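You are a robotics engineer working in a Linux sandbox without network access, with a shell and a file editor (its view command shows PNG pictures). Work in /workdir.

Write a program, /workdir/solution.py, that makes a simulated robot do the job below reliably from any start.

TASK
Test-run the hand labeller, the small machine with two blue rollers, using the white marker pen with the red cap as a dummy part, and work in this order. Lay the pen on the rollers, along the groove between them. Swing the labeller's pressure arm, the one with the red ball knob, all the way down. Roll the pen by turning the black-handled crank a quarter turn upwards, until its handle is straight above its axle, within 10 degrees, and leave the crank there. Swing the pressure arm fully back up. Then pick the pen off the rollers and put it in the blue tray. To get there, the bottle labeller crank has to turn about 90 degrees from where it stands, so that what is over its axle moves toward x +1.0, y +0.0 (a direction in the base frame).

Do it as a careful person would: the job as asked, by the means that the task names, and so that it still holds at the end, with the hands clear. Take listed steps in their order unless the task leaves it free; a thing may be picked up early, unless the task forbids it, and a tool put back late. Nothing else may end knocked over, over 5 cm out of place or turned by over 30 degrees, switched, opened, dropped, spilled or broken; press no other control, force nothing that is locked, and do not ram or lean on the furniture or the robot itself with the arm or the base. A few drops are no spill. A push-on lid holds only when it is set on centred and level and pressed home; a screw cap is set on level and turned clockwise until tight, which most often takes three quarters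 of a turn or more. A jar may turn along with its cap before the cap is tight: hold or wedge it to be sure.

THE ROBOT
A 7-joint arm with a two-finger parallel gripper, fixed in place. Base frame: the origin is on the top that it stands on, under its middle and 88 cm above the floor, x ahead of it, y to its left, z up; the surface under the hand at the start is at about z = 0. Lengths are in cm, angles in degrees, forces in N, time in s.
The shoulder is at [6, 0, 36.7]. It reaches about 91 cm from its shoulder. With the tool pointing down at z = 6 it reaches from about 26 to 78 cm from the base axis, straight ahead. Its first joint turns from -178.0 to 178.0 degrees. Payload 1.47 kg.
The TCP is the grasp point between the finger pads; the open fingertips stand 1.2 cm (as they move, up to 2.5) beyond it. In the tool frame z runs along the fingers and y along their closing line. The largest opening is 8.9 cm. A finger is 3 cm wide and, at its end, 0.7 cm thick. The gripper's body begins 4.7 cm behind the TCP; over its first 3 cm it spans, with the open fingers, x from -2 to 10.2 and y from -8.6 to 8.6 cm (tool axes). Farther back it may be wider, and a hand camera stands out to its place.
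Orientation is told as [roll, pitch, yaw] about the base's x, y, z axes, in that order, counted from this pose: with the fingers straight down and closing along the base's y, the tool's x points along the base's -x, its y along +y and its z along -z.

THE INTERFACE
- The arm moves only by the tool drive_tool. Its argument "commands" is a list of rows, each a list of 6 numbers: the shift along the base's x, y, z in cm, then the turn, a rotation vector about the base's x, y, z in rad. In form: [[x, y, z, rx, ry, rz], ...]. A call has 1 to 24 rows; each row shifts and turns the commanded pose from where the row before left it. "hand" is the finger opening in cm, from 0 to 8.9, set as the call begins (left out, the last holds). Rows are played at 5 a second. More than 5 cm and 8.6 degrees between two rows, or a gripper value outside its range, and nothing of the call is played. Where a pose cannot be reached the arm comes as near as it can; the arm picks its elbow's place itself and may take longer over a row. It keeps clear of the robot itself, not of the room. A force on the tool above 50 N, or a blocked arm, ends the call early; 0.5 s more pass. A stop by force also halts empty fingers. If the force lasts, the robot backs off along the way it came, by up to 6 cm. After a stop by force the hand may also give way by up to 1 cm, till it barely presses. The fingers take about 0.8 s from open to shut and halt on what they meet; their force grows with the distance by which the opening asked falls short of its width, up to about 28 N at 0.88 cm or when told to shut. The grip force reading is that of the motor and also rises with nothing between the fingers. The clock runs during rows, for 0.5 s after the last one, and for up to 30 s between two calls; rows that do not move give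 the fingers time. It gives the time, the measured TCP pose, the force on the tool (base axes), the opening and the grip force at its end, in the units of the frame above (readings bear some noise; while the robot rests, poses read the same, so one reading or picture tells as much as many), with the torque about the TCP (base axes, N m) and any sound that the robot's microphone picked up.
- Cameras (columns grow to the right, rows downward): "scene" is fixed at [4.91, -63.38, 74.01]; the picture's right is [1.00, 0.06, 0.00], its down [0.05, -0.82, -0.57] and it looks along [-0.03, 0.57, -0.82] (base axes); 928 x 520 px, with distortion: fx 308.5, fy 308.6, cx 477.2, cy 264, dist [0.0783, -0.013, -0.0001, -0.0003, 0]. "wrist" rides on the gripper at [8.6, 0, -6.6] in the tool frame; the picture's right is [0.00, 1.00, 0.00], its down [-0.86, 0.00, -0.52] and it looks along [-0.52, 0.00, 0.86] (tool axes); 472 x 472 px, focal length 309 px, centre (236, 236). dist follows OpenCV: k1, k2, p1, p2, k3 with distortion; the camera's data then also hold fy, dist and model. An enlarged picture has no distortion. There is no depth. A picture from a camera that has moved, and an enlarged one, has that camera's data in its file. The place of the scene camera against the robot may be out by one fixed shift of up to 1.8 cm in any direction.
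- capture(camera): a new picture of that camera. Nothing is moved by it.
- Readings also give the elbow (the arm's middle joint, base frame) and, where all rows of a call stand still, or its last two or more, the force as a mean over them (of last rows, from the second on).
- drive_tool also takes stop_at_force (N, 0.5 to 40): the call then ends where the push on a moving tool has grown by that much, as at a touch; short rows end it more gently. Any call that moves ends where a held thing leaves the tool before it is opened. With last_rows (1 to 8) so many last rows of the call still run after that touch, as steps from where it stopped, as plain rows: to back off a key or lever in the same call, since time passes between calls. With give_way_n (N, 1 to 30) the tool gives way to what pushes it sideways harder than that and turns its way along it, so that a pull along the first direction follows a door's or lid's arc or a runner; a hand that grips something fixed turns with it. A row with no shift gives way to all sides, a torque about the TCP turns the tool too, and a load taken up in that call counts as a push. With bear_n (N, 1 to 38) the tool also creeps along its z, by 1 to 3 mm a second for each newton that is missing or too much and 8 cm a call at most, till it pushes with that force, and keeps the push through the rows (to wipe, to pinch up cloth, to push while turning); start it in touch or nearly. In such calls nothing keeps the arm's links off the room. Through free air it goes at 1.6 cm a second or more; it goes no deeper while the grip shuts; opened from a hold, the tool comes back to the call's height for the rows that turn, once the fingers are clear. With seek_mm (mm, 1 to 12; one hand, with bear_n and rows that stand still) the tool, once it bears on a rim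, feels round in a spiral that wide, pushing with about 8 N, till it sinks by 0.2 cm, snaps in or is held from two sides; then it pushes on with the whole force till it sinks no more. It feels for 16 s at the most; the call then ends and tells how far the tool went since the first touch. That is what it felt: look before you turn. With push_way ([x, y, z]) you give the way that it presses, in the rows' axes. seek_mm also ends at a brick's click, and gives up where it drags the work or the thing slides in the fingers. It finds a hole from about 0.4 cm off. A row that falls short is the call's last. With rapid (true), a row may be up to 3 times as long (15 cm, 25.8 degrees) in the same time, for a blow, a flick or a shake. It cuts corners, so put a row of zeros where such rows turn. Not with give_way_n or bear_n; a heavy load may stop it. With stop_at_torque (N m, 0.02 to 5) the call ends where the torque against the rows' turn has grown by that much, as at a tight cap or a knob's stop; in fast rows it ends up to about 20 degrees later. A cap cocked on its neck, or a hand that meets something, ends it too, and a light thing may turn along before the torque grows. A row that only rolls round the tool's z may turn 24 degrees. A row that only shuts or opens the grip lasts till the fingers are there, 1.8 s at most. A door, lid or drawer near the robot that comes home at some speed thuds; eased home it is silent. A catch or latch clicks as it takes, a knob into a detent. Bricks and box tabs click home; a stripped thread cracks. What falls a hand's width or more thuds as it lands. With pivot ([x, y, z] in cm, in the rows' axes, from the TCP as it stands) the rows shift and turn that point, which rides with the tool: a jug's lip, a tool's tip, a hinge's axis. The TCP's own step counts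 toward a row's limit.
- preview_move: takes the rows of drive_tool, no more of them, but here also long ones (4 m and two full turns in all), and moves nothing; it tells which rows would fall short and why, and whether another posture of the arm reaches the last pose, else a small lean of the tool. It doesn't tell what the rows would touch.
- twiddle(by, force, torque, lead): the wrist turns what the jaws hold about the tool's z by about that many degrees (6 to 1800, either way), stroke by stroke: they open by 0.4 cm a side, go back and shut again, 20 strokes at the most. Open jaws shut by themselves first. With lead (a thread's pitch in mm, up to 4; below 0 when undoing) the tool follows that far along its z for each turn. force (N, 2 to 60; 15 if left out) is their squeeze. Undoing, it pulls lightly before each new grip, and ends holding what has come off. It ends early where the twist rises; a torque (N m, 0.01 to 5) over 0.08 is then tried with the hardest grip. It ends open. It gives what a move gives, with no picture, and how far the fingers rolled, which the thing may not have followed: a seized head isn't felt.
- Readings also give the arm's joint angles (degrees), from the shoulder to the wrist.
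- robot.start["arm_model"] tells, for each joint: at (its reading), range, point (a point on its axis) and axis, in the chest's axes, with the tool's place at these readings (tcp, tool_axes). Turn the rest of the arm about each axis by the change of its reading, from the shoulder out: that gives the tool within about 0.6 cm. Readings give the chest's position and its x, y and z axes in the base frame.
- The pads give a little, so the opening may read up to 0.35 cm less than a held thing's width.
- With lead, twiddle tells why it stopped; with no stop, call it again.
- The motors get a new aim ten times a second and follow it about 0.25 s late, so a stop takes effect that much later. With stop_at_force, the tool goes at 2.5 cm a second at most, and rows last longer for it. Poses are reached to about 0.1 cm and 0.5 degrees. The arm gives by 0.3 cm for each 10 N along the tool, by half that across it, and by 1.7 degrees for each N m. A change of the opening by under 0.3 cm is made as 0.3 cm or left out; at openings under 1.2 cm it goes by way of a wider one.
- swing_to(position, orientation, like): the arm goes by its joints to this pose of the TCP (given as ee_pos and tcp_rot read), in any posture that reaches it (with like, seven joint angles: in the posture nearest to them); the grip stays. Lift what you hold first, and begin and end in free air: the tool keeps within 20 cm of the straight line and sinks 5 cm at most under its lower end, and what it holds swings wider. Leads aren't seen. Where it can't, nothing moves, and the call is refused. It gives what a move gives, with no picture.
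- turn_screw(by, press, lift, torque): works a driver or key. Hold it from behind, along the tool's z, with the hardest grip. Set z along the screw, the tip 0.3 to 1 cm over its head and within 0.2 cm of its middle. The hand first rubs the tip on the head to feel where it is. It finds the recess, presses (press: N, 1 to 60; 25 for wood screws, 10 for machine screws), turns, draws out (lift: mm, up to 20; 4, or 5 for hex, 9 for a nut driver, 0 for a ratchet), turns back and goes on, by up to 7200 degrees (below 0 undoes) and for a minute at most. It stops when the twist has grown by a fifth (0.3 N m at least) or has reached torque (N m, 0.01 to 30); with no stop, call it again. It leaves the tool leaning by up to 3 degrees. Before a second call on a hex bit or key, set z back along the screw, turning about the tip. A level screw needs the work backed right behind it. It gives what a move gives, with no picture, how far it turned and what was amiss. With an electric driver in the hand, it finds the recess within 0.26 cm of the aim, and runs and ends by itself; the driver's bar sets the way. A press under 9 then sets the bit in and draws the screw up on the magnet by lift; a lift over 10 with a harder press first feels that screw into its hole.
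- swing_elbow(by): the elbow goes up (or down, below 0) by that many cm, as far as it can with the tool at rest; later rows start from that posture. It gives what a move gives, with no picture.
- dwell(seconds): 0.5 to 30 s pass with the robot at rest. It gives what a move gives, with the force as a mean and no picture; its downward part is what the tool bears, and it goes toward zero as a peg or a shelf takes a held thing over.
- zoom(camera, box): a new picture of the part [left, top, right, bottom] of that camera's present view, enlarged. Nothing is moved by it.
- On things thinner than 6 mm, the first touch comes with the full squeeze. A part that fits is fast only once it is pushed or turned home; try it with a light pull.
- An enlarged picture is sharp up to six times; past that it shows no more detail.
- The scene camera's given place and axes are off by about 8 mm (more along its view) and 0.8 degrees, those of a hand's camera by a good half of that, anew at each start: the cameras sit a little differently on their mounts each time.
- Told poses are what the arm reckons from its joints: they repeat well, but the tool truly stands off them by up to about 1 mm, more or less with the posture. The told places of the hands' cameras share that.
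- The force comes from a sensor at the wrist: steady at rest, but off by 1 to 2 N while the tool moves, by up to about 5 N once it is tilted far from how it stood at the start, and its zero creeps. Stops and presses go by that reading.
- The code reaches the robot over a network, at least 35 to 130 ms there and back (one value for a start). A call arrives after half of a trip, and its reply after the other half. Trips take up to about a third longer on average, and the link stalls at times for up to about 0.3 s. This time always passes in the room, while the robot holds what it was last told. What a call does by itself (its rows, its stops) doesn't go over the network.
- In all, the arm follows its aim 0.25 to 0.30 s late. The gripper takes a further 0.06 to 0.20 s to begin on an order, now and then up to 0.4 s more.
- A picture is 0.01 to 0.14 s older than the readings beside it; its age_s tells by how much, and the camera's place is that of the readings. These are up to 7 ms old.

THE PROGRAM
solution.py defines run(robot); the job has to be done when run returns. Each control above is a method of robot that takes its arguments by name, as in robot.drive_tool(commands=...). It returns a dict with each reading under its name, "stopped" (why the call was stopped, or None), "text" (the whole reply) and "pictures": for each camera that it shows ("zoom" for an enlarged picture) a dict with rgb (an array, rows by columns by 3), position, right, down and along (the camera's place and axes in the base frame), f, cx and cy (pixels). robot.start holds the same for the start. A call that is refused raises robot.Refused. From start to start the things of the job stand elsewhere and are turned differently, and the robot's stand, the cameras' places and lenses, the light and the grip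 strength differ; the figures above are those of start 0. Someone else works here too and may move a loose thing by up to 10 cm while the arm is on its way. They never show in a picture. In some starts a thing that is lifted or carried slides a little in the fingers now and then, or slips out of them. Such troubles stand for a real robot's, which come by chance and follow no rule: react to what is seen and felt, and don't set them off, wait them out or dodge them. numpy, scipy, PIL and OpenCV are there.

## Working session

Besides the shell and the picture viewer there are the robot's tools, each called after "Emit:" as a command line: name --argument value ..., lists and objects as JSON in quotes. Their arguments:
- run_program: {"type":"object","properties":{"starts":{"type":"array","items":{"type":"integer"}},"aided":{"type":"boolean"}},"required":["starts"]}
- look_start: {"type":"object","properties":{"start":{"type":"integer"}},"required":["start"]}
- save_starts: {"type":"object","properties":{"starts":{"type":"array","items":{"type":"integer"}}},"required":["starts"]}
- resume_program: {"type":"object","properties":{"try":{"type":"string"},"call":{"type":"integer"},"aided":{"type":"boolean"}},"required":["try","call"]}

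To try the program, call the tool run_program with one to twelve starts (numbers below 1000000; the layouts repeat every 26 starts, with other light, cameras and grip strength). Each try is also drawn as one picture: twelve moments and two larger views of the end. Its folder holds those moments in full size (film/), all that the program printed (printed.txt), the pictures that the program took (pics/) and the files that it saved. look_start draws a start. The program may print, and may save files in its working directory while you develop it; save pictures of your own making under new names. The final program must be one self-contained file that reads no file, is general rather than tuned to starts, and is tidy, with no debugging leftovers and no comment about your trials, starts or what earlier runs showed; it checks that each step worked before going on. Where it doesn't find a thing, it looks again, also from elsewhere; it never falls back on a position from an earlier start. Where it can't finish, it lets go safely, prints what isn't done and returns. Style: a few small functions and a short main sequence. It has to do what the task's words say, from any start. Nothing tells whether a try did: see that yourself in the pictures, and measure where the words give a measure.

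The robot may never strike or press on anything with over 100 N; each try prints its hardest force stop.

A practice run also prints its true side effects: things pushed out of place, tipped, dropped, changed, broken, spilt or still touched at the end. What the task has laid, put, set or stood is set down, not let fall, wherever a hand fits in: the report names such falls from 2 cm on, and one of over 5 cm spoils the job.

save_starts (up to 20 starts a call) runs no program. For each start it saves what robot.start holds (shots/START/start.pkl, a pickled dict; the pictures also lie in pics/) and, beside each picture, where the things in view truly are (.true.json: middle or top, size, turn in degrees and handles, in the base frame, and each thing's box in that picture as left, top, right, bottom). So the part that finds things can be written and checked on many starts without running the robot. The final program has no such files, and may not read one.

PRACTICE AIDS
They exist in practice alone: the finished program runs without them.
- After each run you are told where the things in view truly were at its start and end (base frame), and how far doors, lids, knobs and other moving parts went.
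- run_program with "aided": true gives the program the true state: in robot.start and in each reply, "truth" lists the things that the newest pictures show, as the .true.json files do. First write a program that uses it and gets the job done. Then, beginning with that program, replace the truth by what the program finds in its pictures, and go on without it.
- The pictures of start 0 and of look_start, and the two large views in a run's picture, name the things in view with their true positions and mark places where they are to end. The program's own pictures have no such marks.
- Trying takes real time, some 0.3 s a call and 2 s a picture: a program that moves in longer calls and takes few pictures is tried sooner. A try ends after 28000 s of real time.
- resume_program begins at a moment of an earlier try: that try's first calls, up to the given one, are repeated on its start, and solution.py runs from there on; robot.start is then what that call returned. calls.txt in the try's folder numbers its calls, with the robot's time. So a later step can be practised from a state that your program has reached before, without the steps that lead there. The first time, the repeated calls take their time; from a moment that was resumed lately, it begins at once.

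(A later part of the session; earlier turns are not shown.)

Emit:
resume_program --try "040_start1" --call 83 --aided true

```text
start 1: the program ran to its end; ended at 266 s after 100 calls; force stops 0; side effects: labeller idler was changed; picture: runs/048_start1/film.png
truly, at the start (base frame, cm): marker pen middle [34.3, -43.0, 0.9], turned 123.0 degrees; bottle labeller rollers top [57.0, -40.0, 6.7], turned -90.0 degrees; bottle labeller pressure arm middle [64.2, -40.0, 20.6], turned to -0.0 degrees (shut 0.0, open 85.0); bottle labeller crank middle [54.0, -43.8, 6.0], turned to 90.0 degrees (shut 0.0, open 360.0); catch tray middle [17.9, -77.8, 2.5], turned 162.0 degrees; bottle cap middle [28.0, -30.0, 9.3], turned -61.0 degrees; pill bottle middle [20.0, -39.0, 4.9], turned -40.0 degrees; vial crimper lever middle [52.8, -17.4, 30.0], turned to -0.0 degrees (shut 0.0, open 70.0); bottle cap middle [20.0, -21.0, 9.3], turned 155.0 degrees; pill bottle middle [28.0, -30.0, 4.9], turned -61.0 degrees; pill bottle middle [20.0, -21.0, 4.9], turned 155.0 degrees
truly, at the end (base frame, cm): marker pen middle [57.0, -39.6, 6.7], turned 90.0 degrees; bottle labeller rollers top [57.0, -40.0, 6.7], turned -90.0 degrees; bottle labeller pressure arm middle [64.2, -40.0, 20.6], turned to -0.0 degrees (shut 0.0, open 85.0); bottle labeller crank middle [54.9, -43.8, 6.9], turned to 179.9 degrees (shut 0.0, open 360.0); catch tray middle [17.9, -77.8, 2.5], turned 162.0 degrees; bottle labeller idle roller middle [59.1, -40.0, 6.0], turned to -345.8 degrees (shut 0.0, open 360.0); label roll middle [71.5, -40.0, 5.0], turned 144.0 degrees; vial crimper ram middle [54.5, -11.0, 16.6], slid to -0.0 (shut 0.0, open 4.5); syrup filler stroke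 dial middle [70.5, -66.9, 9.0], turned to 90.0 degrees (shut 0.0, open 180.0); vial crimper lever middle [52.8, -17.4, 30.0], turned to -0.0 degrees (shut 0.0, open 70.0); bottle cap middle [28.0, -30.0, 9.3], turned -61.0 degrees; pill bottle middle [28.0, -30.0, 4.9], turned -61.0 degrees; desiccant canister middle [35.8, -16.5, 1.0], turned -107.0 degrees; pill bottle middle [20.0, -39.0, 4.9], turned -40.0 degrees; bottle cap middle [20.0, -21.0, 9.3], turned 155.0 degrees; pill bottle middle [20.0, -21.0, 4.9], turned 155.0 degrees
truly, parts that move: bottle labeller pressure arm turns from 0 (shut) to 85 (open) degrees: -0 at the start, -0 to -0 on the way, -0 at the end; bottle labeller crank turns from 0 (shut) to 360 (open) degrees: 90 at the start, 90 to 180.4 on the way, 179.9 at the end; vial crimper lever turns from 0 (shut) to 70 (open) degrees: -0 at the start, -0 to -0 on the way, -0 at the end; bottle labeller idle roller turns from 0 (shut) to 360 (open) degrees: -121.9 at the start, -362.1 to -121.9 on the way, -345.8 at the end; vial crimper ram slides from 0 (shut) to 45 (open) mm: -0 at the start, -0 to -0 on the way, -0 at the end; syrup filler stroke dial turns from 0 (shut) to 180 (open) degrees: 90 at the start, 90 to 90 on the way, 90 at the end
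pen(-0.1,0.0,6.8)r157 i-122
k0.4 A6.85,-0.25 (-1.07,0.02,7.28)F1,1,6 (-0.63,0.02,7.10)F8,1,5 pen(-0.0,0.0,7.1)r174 i-167 > (0.09,0.31,7.37)F0,-0,0 pen(0.9,0.2,7.8)r106 i-277
k0.4 A6.85,-0.45 (-1.11,-0.06,7.24)F1,0,7 (-0.73,-0.11,7.13)F5,1,6 pen(0.1,0.1,6.8)r78 i-267 > (-0.43,-0.09,7.56)F9,-1,6 pen(0.3,0.1,7.2)r83 i-282
B3,6.95,-0.5 (-0.78,0.05,7.22)F1,1,5 (-0.67,0.06,7.18)F5,1,7 (-0.73,0.06,7.14)F7,1,6 (-0.62,0.03,7.13)F7,-0,5 pen(0.1,0.3,6.6)r77 i-277 > (-0.05,0.04,7.54)F3,-1,4 pen(-0.1,0.2,6.6)r128 i-245
B3,6.7,-0.3 (-0.86,0.05,7.22)F1,2,7 (-0.70,0.04,7.15)F7,2,10 (-0.59,0.07,7.21)F8,2,10 (-0.66,0.03,7.05)F10,1,9 pen(-0.1,0.2,6.6)r129 i-246 > (-0.44,0.06,7.43)F9,0,5 pen(-0.0,0.2,6.8)r144 i-245
no drag (-0.99,0.01,7.23)F2,1,7 (-0.65,-0.04,7.11)F8,1,10 pen(-0.1,0.3,6.7)r133 i-252 > (-0.52,-0.04,7.38)F10,-0,6 pen(-0.0,0.3,6.9)r140 i-256
k0.7 A6.85,-0.25 (-1.04,-0.06,7.24)F1,1,6 (-0.64,-0.05,7.07)F7,-0,6 pen(0.1,0.4,6.9)r104 i-287 > (0.15,0.38,7.41)F0,0,-0 pen(1.0,0.5,7.8)r105 i-352
k0.7 A6.85,-0.45 (-1.00,-0.02,7.22)F1,1,7 (-0.70,-0.02,7.15)F6,0,6 pen(-0.0,0.3,6.8)r97 i-325 > (-0.38,0.07,7.44)F8,-1,4 pen(-0.1,0.4,6.7)r134 i-299
B3,6.95,-0.5 (-0.76,-0.02,7.24)F1,1,4 (-0.63,0.01,7.21)F4,-1,6 (-0.70,0.02,7.17)F6,0,6 (-0.65,0.04,7.05)F5,-1,3 pen(0.2,0.5,7.0)r89 i-350 > (-0.31,0.12,7.51)F6,-2,4 pen(0.5,0.5,7.5)r98 i-362
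B3,6.7,-0.3 (-0.75,0.01,7.14)F1,2,8 (-0.75,0.00,7.11)F8,0,9 (-0.75,0.04,7.07)F11,1,10 (-0.65,0.03,7.05)F9,-1,9 pen(-0.0,0.4,6.6)r96 i-337 > (-0.46,0.02,7.37)F9,-1,4 pen(-0.0,0.4,6.7)r113 i-333
no drag (-1.03,-0.06,7.25)F2,1,7 (-0.64,-0.00,7.04)F7,-1,8 pen(-0.0,0.4,6.6)r109 i-334 > (-0.48,0.04,7.44)F8,-3,4 pen(0.1,0.5,6.9)r119 i-339
```

```bash
cd /workdir && cat build.sh mk.sh mkx.sh && cat src/a_head.py src/b_vision.py
```

```text
cat src/a_head.py src/b_vision.py src/c_arm.py src/d_job.py src/e_take.py > solution.py
if [ "$1" = final ]; then sed -i '/# DBG$/d' solution.py; fi
python -m py_compile solution.py
# experiment build: library + stdin
sh build.sh; cat >> solution.py
sh build.sh; cat dev/x.py >> solution.py; cat >> solution.py; python -m py_compile solution.py
"""Test-run of the hand labeller with the marker pen as a dummy part.

The labeller's frame lies on the bench under the middle of the rollers: u points to the
machine's back, v along the rollers away from the crank, z up. Units are cm, degrees and N.
"""
from collections import namedtuple
from contextlib import suppress
from itertools import product

import cv2
import numpy as np
from scipy.optimize import least_squares
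from scipy.spatial.transform import Rotation

U, V, UP = np.eye(3)

SHOULDER = np.array([6.0, 0.0, 36.7])
ARM_SPAN, HAND_LENGTH, WRIST_OFFSET = 64.9, 24.7, 7.6
CAMERA = np.array([8.6, 0.0, -6.6])
FINGERTIP, PAD_HALF_WIDTH = 2.48, 1.5
HUB_RADIUS, HUB_HEIGHT = 35.0, 45.0

ROLLER_U, ROLLER_Z, ROLLER_RADIUS, ROLLER_END = 2.07, 6.0, 1.33, 6.8
GROOVE = np.array([0.0, 0.0, 6.78])
LEVER_PIVOT, LEVER_KNOB = np.array([7.2, 0.0, 13.4]), np.array([3.7, 0.0, 11.0])
KNOB_RADIUS, LEVER_UP, LEVER_DOWN = 1.3, 0.0, 85.0
CRANK_AXLE, CRANK_HANDLE = np.array([-2.07, -14.5, 6.0]), np.array([-4.5, 0.0, 0.0])
HANDLE_WIDTH, CRANK_UP = 2.24, 90.0
PEN_RADIUS, PEN_END, PEN_ON_ROLLERS = 0.87, 6.75, 7.9
CAP, PLUG, RED_RADIUS = (2.03, 6.55), (-6.0, -6.75), 0.82
TRAY_RIM = 5.0

# Solid parts as boxes, each from its lowest to its highest corner, in their own frames.
MACHINE = np.array([
    [[-3.4, -7.0, 4.6], [3.4, 7.0, 7.3]],
    [[-5.5, 7.0, 0.0], [8.5, 7.7, 7.5]],
    [[-5.5, -7.7, 0.0], [8.5, -7.0, 7.5]],
    [[-7.7, -16.3, 4.8], [-1.0, -7.7, 7.2]],
    [[-3.2, -16.3, 4.8], [-1.0, -9.5, 11.7]],
    [[5.9, -8.2, 18.5], [13.0, 8.2, 26.0]],
    [[5.9, 6.8, 0.0], [13.0, 8.2, 22.0]],
    [[5.9, -8.2, 0.0], [13.0, -6.8, 22.0]]])
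TRAY_WALLS = np.array([
    [[9.3, -8.5, 0.0], [11.0, 8.5, 5.0]], [[-11.0, -8.5, 0.0], [-9.3, 8.5, 5.0]],
    [[-11.0, 6.8, 0.0], [11.0, 8.5, 5.0]], [[-11.0, -8.5, 0.0], [11.0, -6.8, 5.0]]])

RED, ROLLER_BLUE, TRAY_BLUE = (-12, 12), (200, 214), (215, 232)

Pen = namedtuple("Pen", "centre axis")


class Trouble(Exception):
    """A step cannot go on."""


class Dropped(Trouble):
    """The pen has left the fingers."""


# ---------------------------------------------------------------- geometry

def turn(axis, degrees):
    return Rotation.from_rotvec(np.radians(degrees) * np.asarray(axis)).as_matrix()


def wrap(degrees):
    return (degrees + 180) % 360 - 180


def bearing(vector):
    return np.degrees(np.arctan2(vector[1], vector[0]))


def unit(vector):
    return vector / np.linalg.norm(vector, axis=-1, keepdims=True)


def tool(heading, lean=0.0):
    """Fingers down, the camera's side towards `heading`, the fingers leaning to that side."""
    return turn(UP, heading) @ turn(V, -lean) @ np.diag([1.0, -1.0, -1.0])


def reachable(position, axes, margin=1.5):
    wrist = position - HAND_LENGTH * axes[:, 2] - SHOULDER
    across = np.linalg.norm(np.cross(wrist, axes[:, 2])) - WRIST_OFFSET
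    return np.hypot(wrist @ axes[:, 2], across) < ARM_SPAN - margin


def leaned_out(axes, target, offset):
    """The pose that has the tool's point `offset` at `target`, leaned outward as reach demands."""
    hinge = unit(np.cross(target - SHOULDER, UP))
    for degrees in range(0, 46, 3):
        leaned = turn(hinge, degrees) @ axes
        if reachable(target - leaned @ offset, leaned):
            return target - leaned @ offset, leaned
    raise Trouble("the place is out of reach")


def viewpoint(target, axes, distance):
    """The pose from which the wrist camera sees `target` well clear of the fingers."""
    return leaned_out(axes, target, CAMERA + distance * np.array([-0.4, 0.0, 0.92]))


def to_polar(position, axes):
    """A pose as radius, azimuth, height, spin against the radius, and swing out of plumb."""
    hinge = np.cross(-UP, axes[:, 2])
    swing = hinge / np.sinc(np.arccos(np.clip(-axes[2, 2], -1, 1)) / np.pi)
    heading = bearing(Rotation.from_rotvec(-swing).apply(axes[:, 0]))
    out = position - SHOULDER
    return np.r_[np.hypot(*out[:2]), bearing(out), position[2], wrap(heading - bearing(out)), swing]


def from_polar(polar):
    radius, azimuth, height, spin = polar[:4]
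    position = turn(UP, azimuth) @ [radius, 0, height] + SHOULDER * [1, 1, 0]
    return position, Rotation.from_rotvec(polar[4:]).as_matrix() @ tool(azimuth + spin)


class Frame:
    """A place on the bench with a yaw."""

    def __init__(self, x, y, yaw):
        self.origin, self.yaw, self.axes = np.array([x, y, 0.0]), yaw, turn(UP, yaw)

    def point(self, local):
        return self.origin + np.asarray(local) @ self.axes.T

    def local(self, point):
        return (point - self.origin) @ self.axes

    def meets(self, boxes, points, margin=0.4):
        local = self.local(points)[:, None]
        return ((local > boxes[:, 0] - margin) & (local < boxes[:, 1] + margin)).all(axis=2).any()


def grid(xs, ys, zs):
    return np.stack(np.meshgrid(xs, ys, zs, indexing="ij"), axis=-1).reshape(-1, 3)


def hand_points(position, axes):
    """Points on the nearly shut hand, all but its fingertips."""
    fingers = [grid([-1.5, 0, 1.5], [-y, y], z) for y, z in
               ((2.5, 0.5), (2.8, -0.7), (3.8, -2.2), (4.9, -3.5), (5.6, -4.8), (6.3, -6), (6.3, -8.5))]
    body = grid([-3.7, 0, 3.7], [-5.3, 0, 5.3], [-6.5, -9, -12, -15])
    camera = grid([6, 7.5, 9, 10.5], [-2.3, 0, 2.3], -6.3)
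    return position + np.concatenate(fingers + [body, camera, grid(-5.5, [-2, 2], -8)]) @ axes.T


def knob_at(angle):
    return LEVER_PIVOT + turn(V, -angle) @ LEVER_KNOB


def handle_at(angle):
    return CRANK_AXLE + turn(V, angle) @ CRANK_HANDLE


# ---------------------------------------------------------------- pictures

class View:
    """A white-balanced picture and its camera, corrected by `mount` (shift, then turn)."""

    def __init__(self, picture, mount=np.zeros(6)):
        self.told = np.array(picture["position"]), np.stack(
            [picture["right"], picture["down"], picture["along"]], axis=1)
        self.focal, self.middle = picture["f"], np.array([picture["cx"], picture["cy"]]) - 0.5
        self.lens = picture.get("dist", np.zeros(2))[:2]
        self.remount(mount)
        rgb = cv2.GaussianBlur(picture["rgb"].astype(np.float32) / 255, (0, 0), 0.6)
        high, low = rgb.max(axis=2), rgb.min(axis=2)
        grey = rgb[(high - low < 0.3 * high) & (high > 0.2) & (high < 0.96)]
        if len(grey) > 500:
            rgb /= np.median(grey / grey.mean(axis=1, keepdims=True), axis=0)
        self.hue, self.saturation, self.value = cv2.split(cv2.cvtColor(rgb, cv2.COLOR_RGB2HSV))

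    def remount(self, mount):
        position, axes = self.told
        self.position = position + axes @ mount[:3]
        self.axes = axes @ Rotation.from_rotvec(mount[3:], degrees=True).as_matrix()

    def mask(self, colour):
        hue_fits = (self.hue - colour[0]) % 360 < colour[1] - colour[0]
        return (hue_fits & (self.saturation > 0.33) & (self.value > 0.1)).astype(np.uint8)

    def rays(self, pixels):
        flat = (pixels - self.middle) / self.focal
        return unit(np.c_[flat, np.ones(len(flat))] @ self.axes.T)

    def sample(self, image, points):
        """The image's values where the points show, NaN where they are out of view."""
        local = (points - self.position) @ self.axes
        flat = local[..., :2] / np.maximum(local[..., 2:], 0.01)
        square = (flat ** 2).sum(axis=-1, keepdims=True)
        bent = flat * (1 + self.lens[0] * square + self.lens[1] * square ** 2)
        column, row = np.moveaxis(np.rint(bent * self.focal + self.middle), -1, 0)
        seen = (square[..., 0] < 4.5) & (column >= 0) & (row >= 0)
        seen &= (column < image.shape[1]) & (row < image.shape[0])
        values = np.full(seen.shape, np.nan)
        values[seen] = image[row[seen].astype(int), column[seen].astype(int)]
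        return values

    def outline(self, colour, near, radius):
        """Pixels on the edge of that colour, within `radius` of the point `near`."""
        mask = cv2.morphologyEx(self.mask(colour), cv2.MORPH_OPEN, np.ones((3, 3), np.uint8))
        contours, _ = cv2.findContours(mask, cv2.RETR_EXTERNAL, cv2.CHAIN_APPROX_NONE)
        pixels = np.concatenate([np.zeros((0, 1, 2)), *contours])[:, 0]
        inside = ((pixels > 1) & (pixels < np.array(mask.shape[::-1]) - 2)).all(axis=1)
        away = np.linalg.norm(np.cross(self.rays(pixels), near - self.position), axis=1)
        return pixels[inside & (away < radius)]


def patches(view, colour, height, smallest, largest):
    """Middles of the patches of that colour and area (cm2) on a level plane round the robot."""
    cell, line = 0.4, np.arange(-100, 100, 0.4)
    plane = view.sample(view.mask(colour), grid(line + SHOULDER[0], line, height)) > 0
    plane = cv2.morphologyEx(plane.reshape(len(line), -1).astype(np.uint8), cv2.MORPH_CLOSE,
                             np.ones((5, 5), np.uint8))
    _, _, stats, middles = cv2.connectedComponentsWithStats(plane)
    return [middle[::-1] * cell + line[0] + SHOULDER[:2]
            for area, middle in zip(stats[1:, cv2.CC_STAT_AREA] * cell ** 2, middles[1:])
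            if smallest < area < largest]


def best_match(view, marks, around, span, step, yaws):
    """The score and frame at which the marks (image, points, weight) agree best with the view."""
    line = np.arange(-span, span + step / 2, step)
    places = grid(around[0] + line, around[1] + line, 0)
    scores = np.zeros((len(yaws), len(places)))
    for row, yaw in zip(scores, yaws):
        for image, points, weight in marks:
            values = view.sample(image, places[:, None] + points @ turn(UP, yaw).T)
            row += weight * np.nan_to_num(values).mean(axis=1)
    best_yaw, best_place = np.unravel_index(scores.argmax(), scores.shape)
    return scores.max(), Frame(*places[best_place, :2], yaws[best_yaw])


def soft(mask, sigma=1.0):
    return cv2.GaussianBlur(mask.astype(np.float32), (0, 0), sigma)


def halo(mask, pixels):
    """1 on the mask, fading within some pixels of it."""
    return np.exp(-(cv2.distanceTransform(1 - mask, cv2.DIST_L2, 3) / pixels) ** 2)


def roller_marks(view):
    blue, along = soft(view.mask(ROLLER_BLUE)), np.linspace(-6, 6, 7)
    rollers = grid([-2.5, -1.7, 1.7, 2.5], along, ROLLER_Z + 0.3)
    around = np.r_[grid([-2, 2], [-8.5, 8.5], ROLLER_Z), grid([-5.5, 5.5], [-4, 0, 4], ROLLER_Z)]
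    return [(blue, rollers, 1.0), (blue, around, -1.0), (blue, grid(0, along, ROLLER_Z), -0.1)]


def spot_labeller(view):
    """Rough frames of a pair of blue rollers with a red knob behind it, the likeliest first."""
    marks = roller_marks(view) + [(halo(view.mask(RED), 4), knob_at(LEVER_UP)[None], 0.5)]
    found = [best_match(view, marks, middle, 4, 0.8, np.arange(0, 360, 4))
             for middle in patches(view, ROLLER_BLUE, ROLLER_Z, 25, 260)]
    print("labeller scores", [round(float(s), 2) for s, _ in found])  # DBG
    return [frame for score, frame in sorted(found, key=lambda f: -f[0]) if score > 1.02]


def spot_tray(view, least=0.72):
    """Frames of blue rectangles of the tray's size, the likeliest first."""
    blue = soft(view.mask(TRAY_BLUE), 2)
    inside = grid(np.linspace(-10, 10, 7), np.linspace(-7.5, 7.5, 5), TRAY_RIM)
    around = np.r_[grid([-13.5, 13.5], [-8, -4, 0, 4, 8], TRAY_RIM),
                   grid([-10, -5, 0, 5, 10], [-11, 11], TRAY_RIM)]
    marks = [(blue, inside, 1.0), (blue, around, -1.0)]
    found = [best_match(view, marks, middle, 7, 0.7, np.arange(0, 180, 5))
             for middle in patches(view, TRAY_BLUE, TRAY_RIM, 150, 800)]
    print("tray scores", [round(float(s), 2) for s, _ in found])  # DBG
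    return [frame for score, frame in sorted(found, key=lambda f: -f[0]) if score > least]


def spot_pen(view):
    """Level pens on the bench or as high as the rollers, told by cap and plug, the likeliest first."""
    red, found = view.mask(RED), []
    for height in (PEN_RADIUS, PEN_ON_ROLLERS):
        beside = np.r_[grid([-6, -3, 0, 3, 6], [-2.5, 2.5], height), grid([-8, -4.5, 1, 8], 0, height)]
        marks = [(soft(red), grid(np.linspace(2.5, 6.1, 5), [-0.4, 0.4], height), 1.0),
                 (soft(red), beside, -2.0), (halo(red, 1.5), grid(-6.35, 0, height), 0.5)]
        for middle in patches(view, RED, height, 3, 30):
            score, frame = best_match(view, marks, middle, 6, 0.4, np.arange(0, 360, 4))
            found.append((score, Pen(frame.point(height * UP), frame.axes[:, 0])))
    print("pen scores", [(round(float(s), 2), float(p.centre[2])) for s, p in found if s > 1])  # DBG
    return [pen for score, pen in sorted(found, key=lambda f: -f[0]) if score > 1.1]


def miss_cylinder(view, rays, start, end, radius):
    """How far each ray passes outside a cylinder's coat, or its end face at `end`; below 0 inside."""
    axis, offset = unit(end - start), view.position - start
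    cosine = rays @ axis
    across = rays - cosine[:, None] * axis
    sine = np.linalg.norm(across, axis=1)
    sideways = np.abs(np.cross(across, axis) @ offset) / sine
    along = offset @ axis - cosine * (across @ offset) / sine ** 2
    slant = cosine / sine * np.sqrt(np.maximum(radius ** 2 - sideways ** 2, 0))
    beyond = np.maximum(slant - along, along - np.abs(slant) - np.linalg.norm(end - start))
    return np.maximum(sideways - radius, beyond * sine)


def fit_edges(misses, spread):
    """Offsets of about `spread` that bring the edges onto a model, and the share that fits."""
    def residuals(x, scale):
        miss = misses(x * spread) / scale
        return np.r_[miss / np.sqrt(1 + miss ** 2), x]

    x = np.zeros(len(spread))
    for scale in (0.6, 0.25, 0.1):
        x = least_squares(residuals, x, args=(scale,), max_nfev=25).x
    left = np.abs(misses(x * spread))
    return x * spread, (left < 0.15).sum() / max(len(left), 100)


def fit_labeller(views, frame):
    """The labeller's frame and the wrist camera's mounting error from views of the rollers."""
    edges = [view.outline(ROLLER_BLUE, frame.point(GROOVE), 9) for view in views]

    def moved(x):
        return Frame(*(frame.origin[:2] + x[:2]), frame.yaw + x[2])

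    def misses(x):
        rollers = [moved(x).point(grid(u, [-ROLLER_END - x[3], ROLLER_END + x[3]], ROLLER_Z))
                   for u in (-ROLLER_U, ROLLER_U)]
        result = []
        for view, pixels in zip(views, edges):
            view.remount(x[5:])
            rays = view.rays(pixels)
            result.append(np.minimum(*[miss_cylinder(view, rays, *ends, ROLLER_RADIUS + x[4])
                                       for ends in rollers]))
        return np.concatenate(result)

    x, share = fit_edges(misses, np.r_[2, 2, 5, 0.03, 0.03, [0.3] * 3, [0.2] * 3])
    print("fit labeller", moved(x).origin.round(2), round(moved(x).yaw, 2), x[3:].round(2), round(share, 2))  # DBG
    return (moved(x), x[5:]) if share > 0.55 else (None, None)


def fit_pen(view, pen):
    """The pen near a guess, from the outlines of its cap and plug; None if it isn't there."""
    edges = [view.rays(view.outline(RED, pen.centre + np.mean(part) * pen.axis, radius))
             for part, radius in ((CAP, 4.2), (PLUG, 3.0))]
    side = unit(np.cross(UP, pen.axis))

    def moved(x):
        return Pen(pen.centre + x[:3], unit(pen.axis + x[3] * side + x[4] * UP))

    def misses(x):
        centre, axis = moved(x)
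        return np.concatenate([miss_cylinder(view, rays, *(centre + np.outer(part, axis)), RED_RADIUS)
                               for rays, part in zip(edges, (CAP, PLUG))])

    if min(map(len, edges)) < 15:
        return None
    x, share = fit_edges(misses, np.array([1, 1, 0.3, 0.2, 0.05]))
    print("fit pen", moved(x).centre.round(2), moved(x).axis.round(3), round(share, 2))  # DBG
    return moved(x) if share > 0.6 else None


def lever_angle(view, labeller):
    """The pressure arm's angle, from where the red knob shows on its arc; None if unseen."""
    angles = np.arange(LEVER_UP - 10, LEVER_DOWN + 10, 0.5)
    knobs = labeller.point([knob_at(angle) for angle in angles])
    rays = view.rays(view.outline(RED, labeller.point(knob_at(LEVER_DOWN / 2)), 11))
    misses = np.linalg.norm(np.cross(rays[:, None], knobs - view.position), axis=2) - KNOB_RADIUS
    votes = np.exp(-(misses / 0.2) ** 2).sum(axis=0)
    girth = 2 * np.pi * KNOB_RADIUS * view.focal / np.linalg.norm(knobs - view.position, axis=1)
    print("lever", angles[votes.argmax()], round((votes / girth).max(), 2))  # DBG
    return angles[votes.argmax()] if (votes / girth).max() > 0.3 else None


def crank_angle(view, labeller):
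    """The crank's angle above level, from where its black handle stands out; None if unseen."""
    angles = np.arange(-25, 125, 1.0)
    grips = labeller.point([handle_at(angle) + grid(0, [-0.8, -0.3, 0.2], 0) for angle in angles])
    sideways = unit(np.cross(labeller.axes[:, 1], grips - view.position))

    def shade(*offsets):
        return np.mean([view.sample(view.value, grips + offset * sideways) for offset in offsets], axis=(0, 2))

    outside = np.minimum(shade(-1.2, -1.35), shade(1.2, 1.35))
    contrast = np.nan_to_num(1 - shade(-1.0, -0.85, -0.4, 0.4, 0.85, 1.0) / (outside + 0.01))
    print("crank", angles[contrast > contrast.max() - 0.08], contrast.max().round(2))  # DBG
    return np.median(angles[contrast > contrast.max() - 0.08]) if contrast.max() > 0.25 else None
```

```bash
cd /workdir && cat src/c_arm.py src/d_job.py
```

```text
# ---------------------------------------------------------------- the arm

class Arm:
    """The robot with its latest readings, the pose last asked of it and the pen it holds, in tool axes."""

    def __init__(self, robot):
        self.robot, self.mount, self.held = robot, np.zeros(6), None
        self.read(robot.start)
        self.aim = self.position, self.axes

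    def read(self, reply):
        self.position = np.array(reply["ee_pos"], float)
        self.axes = Rotation.from_euler("xyz", reply["tcp_rot"], degrees=True).as_matrix() @ tool(180)
        self.force, self.torque = np.array(reply["ft_force"]), np.array(reply["wrist_torque"])
        self.gap, self.wrist_joint = reply["finger_gap"], reply["joint angles"][6]
        self.reply = reply  # DBG

    def look(self, camera="wrist"):
        picture = self.robot.capture(camera=camera)["pictures"][camera]
        return View(picture, self.mount if camera == "wrist" else np.zeros(6))

    def corner(self, across=0.0):
        """Where the pads' lowest corner is, `across` along the closing line."""
        return self.position + self.axes @ [-PAD_HALF_WIDTH, across, FINGERTIP]

    def grip(self, opening):
        self.read(self.robot.drive_tool(commands=[[0] * 6] * 2, hand=opening))

    def pinch(self, pen):
        """Shut the fingers on that pen; whether they have it."""
        self.grip(0)
        if 1.35 < self.gap < 2.15:
            self.held = Pen((pen.centre - self.position) @ self.axes, pen.axis @ self.axes)
        return self.held is not None

    def release(self):
        self.held = None
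        self.grip(2.7)

    def follow(self, poses, step=4.0, degrees=7.5, pressing=False, **options):
        """Drive through the poses; False if a touch (stop_at_force) ended the move.

        While `pressing` the arm is bent, so rows count from its aim instead of from its pose.
        """
        position, axes = self.aim if pressing else (self.position, self.axes)
        rows = []
        for next_position, next_axes in poses:
            shift = next_position - position
            twist = Rotation.from_matrix(next_axes @ axes.T).as_rotvec()
            count = int(max(np.linalg.norm(shift) / step, np.degrees(np.linalg.norm(twist)) / degrees)) + 1
            rows += [(np.r_[shift, twist] / count).tolist()] * count
            position, axes = next_position, next_axes
        rows.append([0] * 6)
        self.aim = position, axes
        for first in range(0, len(rows), 24):
            reply = self.robot.drive_tool(commands=rows[first:first + 24], **options)
            self.read(reply)
            if reply["stopped"] or "out of reach" in reply["text"]:
                print("   stop:", reply["stopped"] or reply["text"][:300], self.position, self.force)  # DBG
                self.aim = self.position, self.axes
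                if "left the tool" in (reply["stopped"] or ""):
                    self.held = None
                    raise Dropped("what was held left the fingers")
                if reply["stopped"] and "stop_at_force" in options:
                    return False
                raise Trouble(reply["stopped"] or "a pose is out of reach")
        return True

    def move(self, position, axes=None, **options):
        return self.follow([(position, self.axes if axes is None else axes)], **options)

    def polar(self):
        polar = to_polar(self.position, self.axes)
        if abs(polar[3]) > 150 and polar[3] * self.wrist_joint > 0:
            polar[3] -= 360 * np.sign(polar[3])
        return polar

    def sweep(self, stations, **options):
        """Drive round the base through polar stations, so that the wrist never winds up."""
        poses, start = [], self.polar()
        for end in stations:
            change = np.abs(end - start)
            length = np.hypot(change[0], change[2]) + np.radians(change[1]) * max(start[0], end[0])
            angle = abs((end - start)[[1, 3]].sum()) + np.degrees(np.linalg.norm(change[4:]))
            count = int(max(length / 3.9, angle / 7.4)) + 1
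            poses += [from_polar(polar) for polar in np.linspace(start, end, count + 1)[1:]]
            start = end
        self.follow(poses, **options)

    def travel(self, position, axes, **options):
        self.sweep([to_polar(position, axes)], **options)

    def via_hub(self, goal, **options):
        """Draw in, swing round high and close to the base, and reach out to the polar `goal`."""
        hubs = [np.r_[HUB_RADIUS, polar[1], HUB_HEIGHT, polar[3], 0, 0, 0] for polar in (self.polar(), goal)]
        self.sweep(hubs + [goal], **options)

    def approach(self, position, axes):
        """Go to a pose in free air: straight on if it is near, else by way of the hub."""
        if np.linalg.norm(position - self.position) < 32:
            self.travel(position, axes)
        else:
            self.via_hub(to_polar(position, axes))


def survey(arm):
    """Pictures from where the arm is, then from all round the base."""
    yield arm.look()
    yield arm.look("scene")
    _, azimuth, _, spin = arm.polar()[:4]
    for next_azimuth in sorted(range(-105, 106, 30), key=lambda a: abs(a - azimuth)):
        arm.via_hub(np.r_[HUB_RADIUS, next_azimuth, HUB_HEIGHT, np.copysign(155, spin), 0, 0, 0])
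        yield arm.look()
        yield arm.look("scene")


# ---------------------------------------------------------------- finding things

def in_the_open(labeller, point, front=-15):
    """Whether the point is on the free part of the bench, before the row of machines."""
    return labeller.local(point)[0] < front and 22 < np.hypot(*(point - SHOULDER)[:2]) < 88


def far_side(labeller):
    """The heading along the rollers that points away from the robot."""
    return labeller.yaw - np.copysign(90, labeller.local(SHOULDER)[1])


def measure_labeller(arm, labeller):
    """Look at the rollers from three sides, which also calibrates the wrist camera."""
    sideways = turn(labeller.axes[:, 1], -15) @ tool(far_side(labeller), 12)
    views = []
    for axes in (tool(labeller.yaw + 180, -15), sideways, tool(labeller.yaw, 40)):
        pose = viewpoint(labeller.point(GROOVE), axes, 30)
        if views:
            arm.travel(*pose)
        else:
            arm.via_hub(to_polar(*pose), hand=6)
        views.append(arm.look())
        print("view", arm.reply["joint angles"], arm.reply["elbow"])  # DBG
        if len(views) == 1:
            yaws = labeller.yaw + np.arange(-14, 15, 2)
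            _, labeller = best_match(views[0], roller_marks(views[0]), labeller.origin, 6, 0.5, yaws)
        labeller, mount = fit_labeller(views, labeller)
        if labeller is None:
            return None
    arm.mount = mount
    return labeller


def find_labeller(arm):
    for view in survey(arm):
        for rough in spot_labeller(view)[:1]:
            labeller = measure_labeller(arm, rough)
            if labeller:
                return labeller
    raise Trouble("the labeller was not found")


def find_tray(arm, labeller):
    for view in survey(arm):
        for rough in [tray for tray in spot_tray(view) if in_the_open(labeller, tray.origin)][:1]:
            axes = tool(bearing(rough.origin - SHOULDER), 35)
            arm.via_hub(to_polar(*viewpoint(rough.point(TRAY_RIM * UP), axes, 45)))
            for tray in spot_tray(arm.look(), least=0.85):
                if np.linalg.norm(tray.origin - rough.origin) < 16:
                    return tray
    raise Trouble("the tray was not found")


def likely_pens(view, labeller):
    """The pens in the view that lie before the machines or on top of the rollers."""
    def likely(centre):
        if centre[2] > TRAY_RIM:
            return np.all(np.abs(labeller.local(centre)[:2]) < [6, 9])
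        return in_the_open(labeller, centre, front=-4)

    return [pen for pen in spot_pen(view) if likely(pen.centre)]


def find_pen(arm, labeller):
    """Spot the pen, then measure it from close above."""
    for view in survey(arm):
        for guess in likely_pens(view, labeller)[:1]:
            arm.approach(*viewpoint(guess.centre, turn(labeller.axes[:, 1], -12) @ tool(far_side(labeller), 15), 32))
            close = arm.look()
            for pen in likely_pens(close, labeller):
                pen = fit_pen(close, pen)
                if pen:
                    return pen
    raise Trouble("the pen was not found")


def pen_in_groove(view, labeller):
    """The pen, if it lies down in the groove, either way round."""
    for way in (1, -1):
        pen = fit_pen(view, Pen(labeller.point(GROOVE), way * labeller.axes[:, 1]))
        if pen and np.all(np.abs(labeller.local(pen.centre) - GROOVE) < [0.5, 0.7, 0.5]) \
                and abs(pen.axis @ labeller.axes[:, 1]) > np.cos(np.radians(4)):
            return pen
    return None


# ---------------------------------------------------------------- handling the pen

def corner_pose(point, axes, across=0.0):
    """The pose that puts the pads' lowest corner, `across` along the closing line, at `point`."""
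    return point - axes @ [-PAD_HALF_WIDTH, across, FINGERTIP], axes


def pinch_pose(centre, axes):
    """The pose that has a level pen with this centre just within the pads' lowest corner."""
    along = unit(np.cross(UP, axes[:, 1]) * np.sign(np.cross(UP, axes[:, 1]) @ axes[:, 0]))
    down = np.cross(along, axes[:, 1])
    return corner_pose(centre + (0.65 - 0.9 * abs(axes[2, 1])) * down - along, axes)


def groove_lean(labeller, least):
    """The smallest lean along the rollers at which the groove is in reach."""
    for lean in range(least, 41, 2):
        if reachable(*pinch_pose(labeller.point(GROOVE), tool(far_side(labeller), lean))):
            return lean
    raise Trouble("the rollers are out of reach")


def held_pen(arm):
    """Where the pen now is in the fingers, in the base frame."""
    pen = fit_pen(arm.look(), Pen(arm.position + arm.axes @ arm.held.centre, arm.axes @ arm.held.axis))
    if arm.gap < 1.0:
        arm.held = None
        raise Dropped("the pen is not in the fingers")
    if pen:
        arm.held = Pen((pen.centre - arm.position) @ arm.axes, pen.axis @ arm.axes)
    print("in hand", arm.held.centre.round(2), arm.held.axis.round(3))  # DBG
    return Pen(arm.position + arm.axes @ arm.held.centre, arm.axes @ arm.held.axis)


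def plan_grasp(pen, lean, camera_at_cap, obstacles):
    """The plainest pinch on the lying pen that is in reach and clear of the (frame, boxes) given."""
    azimuth = bearing(pen.centre - SHOULDER)
    centre = pen.centre if pen.centre[2] > 1.2 else np.r_[pen.centre[:2], PEN_RADIUS]
    choices = product((True, False), range(-24, 25, 4), (0, -1.5, 1.5, -3, 3, -4.5))
    for at_cap, roll, shift in sorted(choices, key=lambda c: 9 * (c[0] != camera_at_cap) + abs(c[1]) + 2 * abs(c[2])):
        heading = azimuth + np.clip(wrap(bearing(pen.axis) + 180 * (not at_cap) - azimuth), -168, 168)
        axes = turn(turn(UP, heading) @ U, roll) @ tool(heading, lean)
        position, _ = pinch_pose(centre + shift * pen.axis, axes)
        path = np.concatenate([hand_points(position - back * axes[:, 2], axes) for back in range(0, 12, 2)])
        if reachable(position, axes, 1.0) and not any(frame.meets(boxes, path) for frame, boxes in obstacles):
            print("plan", at_cap, roll, shift)  # DBG
            return position, axes
    raise Trouble("the pen lies where the hand cannot get at it")


def fetch_pen(arm, labeller, lean, obstacles):
    """Find the lying pen, pinch it and lift it, if possible so that the cap will point away from the crank."""
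    camera_at_cap = wrap(far_side(labeller) - labeller.yaw) > 0
    for _ in range(5):
        pen = find_pen(arm, labeller)
        position, axes = plan_grasp(pen, lean, camera_at_cap, obstacles)
        above = position - 13 * axes[:, 2]
        arm.sweep([to_polar(above + 3 * UP, axes), to_polar(above, axes)], hand=3)
        for back in (3, 0):
            pen = fit_pen(arm.look(), pen)
            if pen is None:
                break
            closer, closer_axes = plan_grasp(pen, lean, camera_at_cap, obstacles)
            if np.linalg.norm(closer - position) > 2 or np.trace(closer_axes.T @ axes) < 2.9:
                break
            position, axes = closer, closer_axes
            arm.move(position - back * axes[:, 2], axes, step=2 if back else 0.5, **({} if back else {"stop_at_force": 6}))
        else:
            if arm.pinch(pen):
                print("grasp", (arm.position - position).round(2), arm.gap, arm.force)  # DBG
                arm.move(arm.position + max(3, 11.5 - pen.centre[2]) * unit(UP - axes[:, 2]), step=2)
                return
        arm.move(above, hand=3)
    raise Trouble("the pen could not be picked up")


def before_rollers(labeller, axes, height=11.5):
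    """A pose in front of the rollers, from which the hand gets in under the pressure arm."""
    return pinch_pose(labeller.point([-9, 0, height]), axes)


def set_in_groove(arm, labeller, lean):
    """Centre the held pen between the side plates, lower it to a touch and let go."""
    along = labeller.axes[:, 1]
    axes = turn(along, -3) @ tool(far_side(labeller), lean)
    arm.travel(*before_rollers(labeller, axes))
    arm.move(*pinch_pose(labeller.point([0, 0, 10]), axes), step=2)
    for nudge in (0, 0.25, -0.25, 0.5, -0.5):
        pen = held_pen(arm)
        levelling = Rotation.from_rotvec(np.cross(pen.axis, along) * np.sign(pen.axis @ along)).as_matrix()
        offset = levelling @ (arm.position - pen.centre)
        print("held", labeller.local(pen.centre).round(2), (pen.axis @ labeller.axes).round(3))  # DBG
        arm.move(labeller.point([0, nudge, 8.9]) + offset, levelling @ arm.axes, step=0.7, degrees=3)
        arm.move(labeller.point([0, nudge, 6.6]) + offset, step=0.2, stop_at_force=3.5)
        print("touch", labeller.local(arm.position - offset).round(2), arm.corner()[2].round(2), arm.force, arm.torque)  # DBG
        if min((arm.position - offset)[2] - 0.55, arm.corner()[2]) < 7.45:
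            arm.release()
            arm.move(arm.position + 2 * UP, step=1)
            return
        arm.move(arm.position + 1.5 * UP, step=1)
    raise Trouble("the pen does not go in between the side plates")


def back_out(arm, labeller, height):
    """Leave the rollers to the front, then rise."""
    front = arm.position - labeller.axes[:, 0] * max(0, labeller.local(arm.position)[0] + 8)
    arm.follow([(front, arm.axes), (np.r_[front[:2], height], arm.axes)], step=2.5)


def lay_pen(arm, labeller):
    lean = groove_lean(labeller, least=10)
    for _ in range(4):
        try:
            fetch_pen(arm, labeller, lean, [(labeller, MACHINE)])
            set_in_groove(arm, labeller, lean)
        except Dropped:
            arm.release()
        laid = pen_in_groove(arm.look(), labeller)
        back_out(arm, labeller, 24)
        if laid:
            return
    raise Trouble("the pen does not lie in the groove")


# ---------------------------------------------------------------- working the machine

def knob_axes(labeller):
    """The most upright hand, closing about along the rollers, that reaches the knob."""
    towards = np.sign(-labeller.local(SHOULDER)[1])
    for heading, lean in ((0, 35), (0, 45), (0, 55), (10, 55), (20, 55), (25, 60), (32, 60), (40, 60)):
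        axes = tool(labeller.yaw + towards * heading, lean)
        if reachable(labeller.point(knob_at(LEVER_UP - 10)), axes):
            return axes
    raise Trouble("the pressure arm is out of reach")


def swing_lever(arm, labeller, start, goal):
    """Take the knob and swing the pressure arm on to its stop, until it is seen to be there."""
    axes, way = knob_axes(labeller), np.sign(goal - start)

    def pose(angle, back=0.4):
        return labeller.point(knob_at(angle)) - back * axes[:, 2], axes

    def reached():
        spoke = labeller.local(arm.position + 0.4 * arm.axes[:, 2]) - LEVER_PIVOT
        return bearing(spoke[[0, 2]]) - bearing(LEVER_KNOB[[0, 2]])

    arm.travel(labeller.point([-10, 0, 31]), axes, hand=5.5)
    arm.move(*pose(start, 8))
    angle = lever_angle(arm.look(), labeller)
    for _ in range(3):
        if angle is None or way * (goal - angle) < 3:
            break
        arm.follow([pose(angle, 8), pose(angle)], step=1.5)
        arm.grip(0)
        print("knob grip", arm.gap, arm.force, arm.reply["finger_force"])  # DBG
        with suppress(Dropped):
            arm.follow([pose(a) for a in np.linspace(angle, goal, int(abs(goal - angle) / 3) + 2)], pressing=True)
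            for beyond in np.arange(2.5, 21, 2.5):
                print("knob", beyond, round(reached(), 1), arm.gap, (arm.force @ labeller.axes).round(1))  # DBG
                if way * (reached() - goal) > 1 or np.linalg.norm(arm.force) > 42:
                    break
                arm.move(*pose(goal + way * beyond), pressing=True)
            print("knob end", round(reached(), 1), arm.gap, (arm.force @ labeller.axes).round(1))  # DBG
            arm.move(arm.position, axes, pressing=True, step=0.5)
        arm.grip(5.5)
        arm.move(arm.position - 8 * axes[:, 2], axes, step=2.5)
        angle = lever_angle(arm.look(), labeller)
    arm.move(labeller.point([-10, 0, 31]))
    if angle is None or way * (goal - angle) >= 3:
        raise Trouble("the pressure arm is not at its stop")


def turn_crank(arm, labeller):
    """Cage the handle loosely and lead it up until it is seen to stand above the axle."""
    axes = turn(labeller.axes[:, 1], -40) @ tool(labeller.yaw - 90)

    def pose(angle, back=1.0):
        return labeller.point(handle_at(angle)) - back * axes[:, 2], axes

    def lag(way):
        """By how many degrees the pushing pad is still short of the handle's upright place."""
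        short = (labeller.point(handle_at(CRANK_UP)) - arm.position) @ -arm.axes[:, 1] * way
        return np.degrees((short + (arm.gap - HANDLE_WIDTH) / 2) / (4.5 * np.cos(np.radians(40))))

    arm.travel(labeller.point([-15, -8, 24]), axes, hand=4.5)
    arm.move(*pose(0, 10))
    angle = crank_angle(arm.look(), labeller)
    for _ in range(3):
        if angle is None or abs(angle - CRANK_UP) < 6:
            break
        way, aim = np.sign(CRANK_UP - angle), CRANK_UP
        arm.follow([pose(angle, 10), pose(angle)], step=2)
        arm.grip(HANDLE_WIDTH + 0.35)
        print("crank grip", arm.gap, arm.force)  # DBG
        arm.follow([pose(a) for a in np.linspace(angle, aim, int(abs(aim - angle) / 5) + 2)], pressing=True)
        while lag(way) > 1.5 and abs(aim - CRANK_UP) < 35:
            print("crank lag", aim, lag(way), arm.gap, (arm.force @ labeller.axes).round(1))  # DBG
            aim += way * min(lag(way), 8)
            arm.move(*pose(aim), pressing=True, step=0.3)
        print("crank lag", aim, lag(way), arm.gap, (arm.force @ labeller.axes).round(1))  # DBG
        arm.move(arm.position, axes, pressing=True, step=0.3)
        arm.grip(4.5)
        arm.move(*pose(CRANK_UP, 10), step=2.5)
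        angle = crank_angle(arm.look(), labeller)
    arm.move(labeller.point([-15, -8, 24]))
    if angle is None or abs(angle - CRANK_UP) >= 8:
        raise Trouble("the crank's handle is not above its axle")
```

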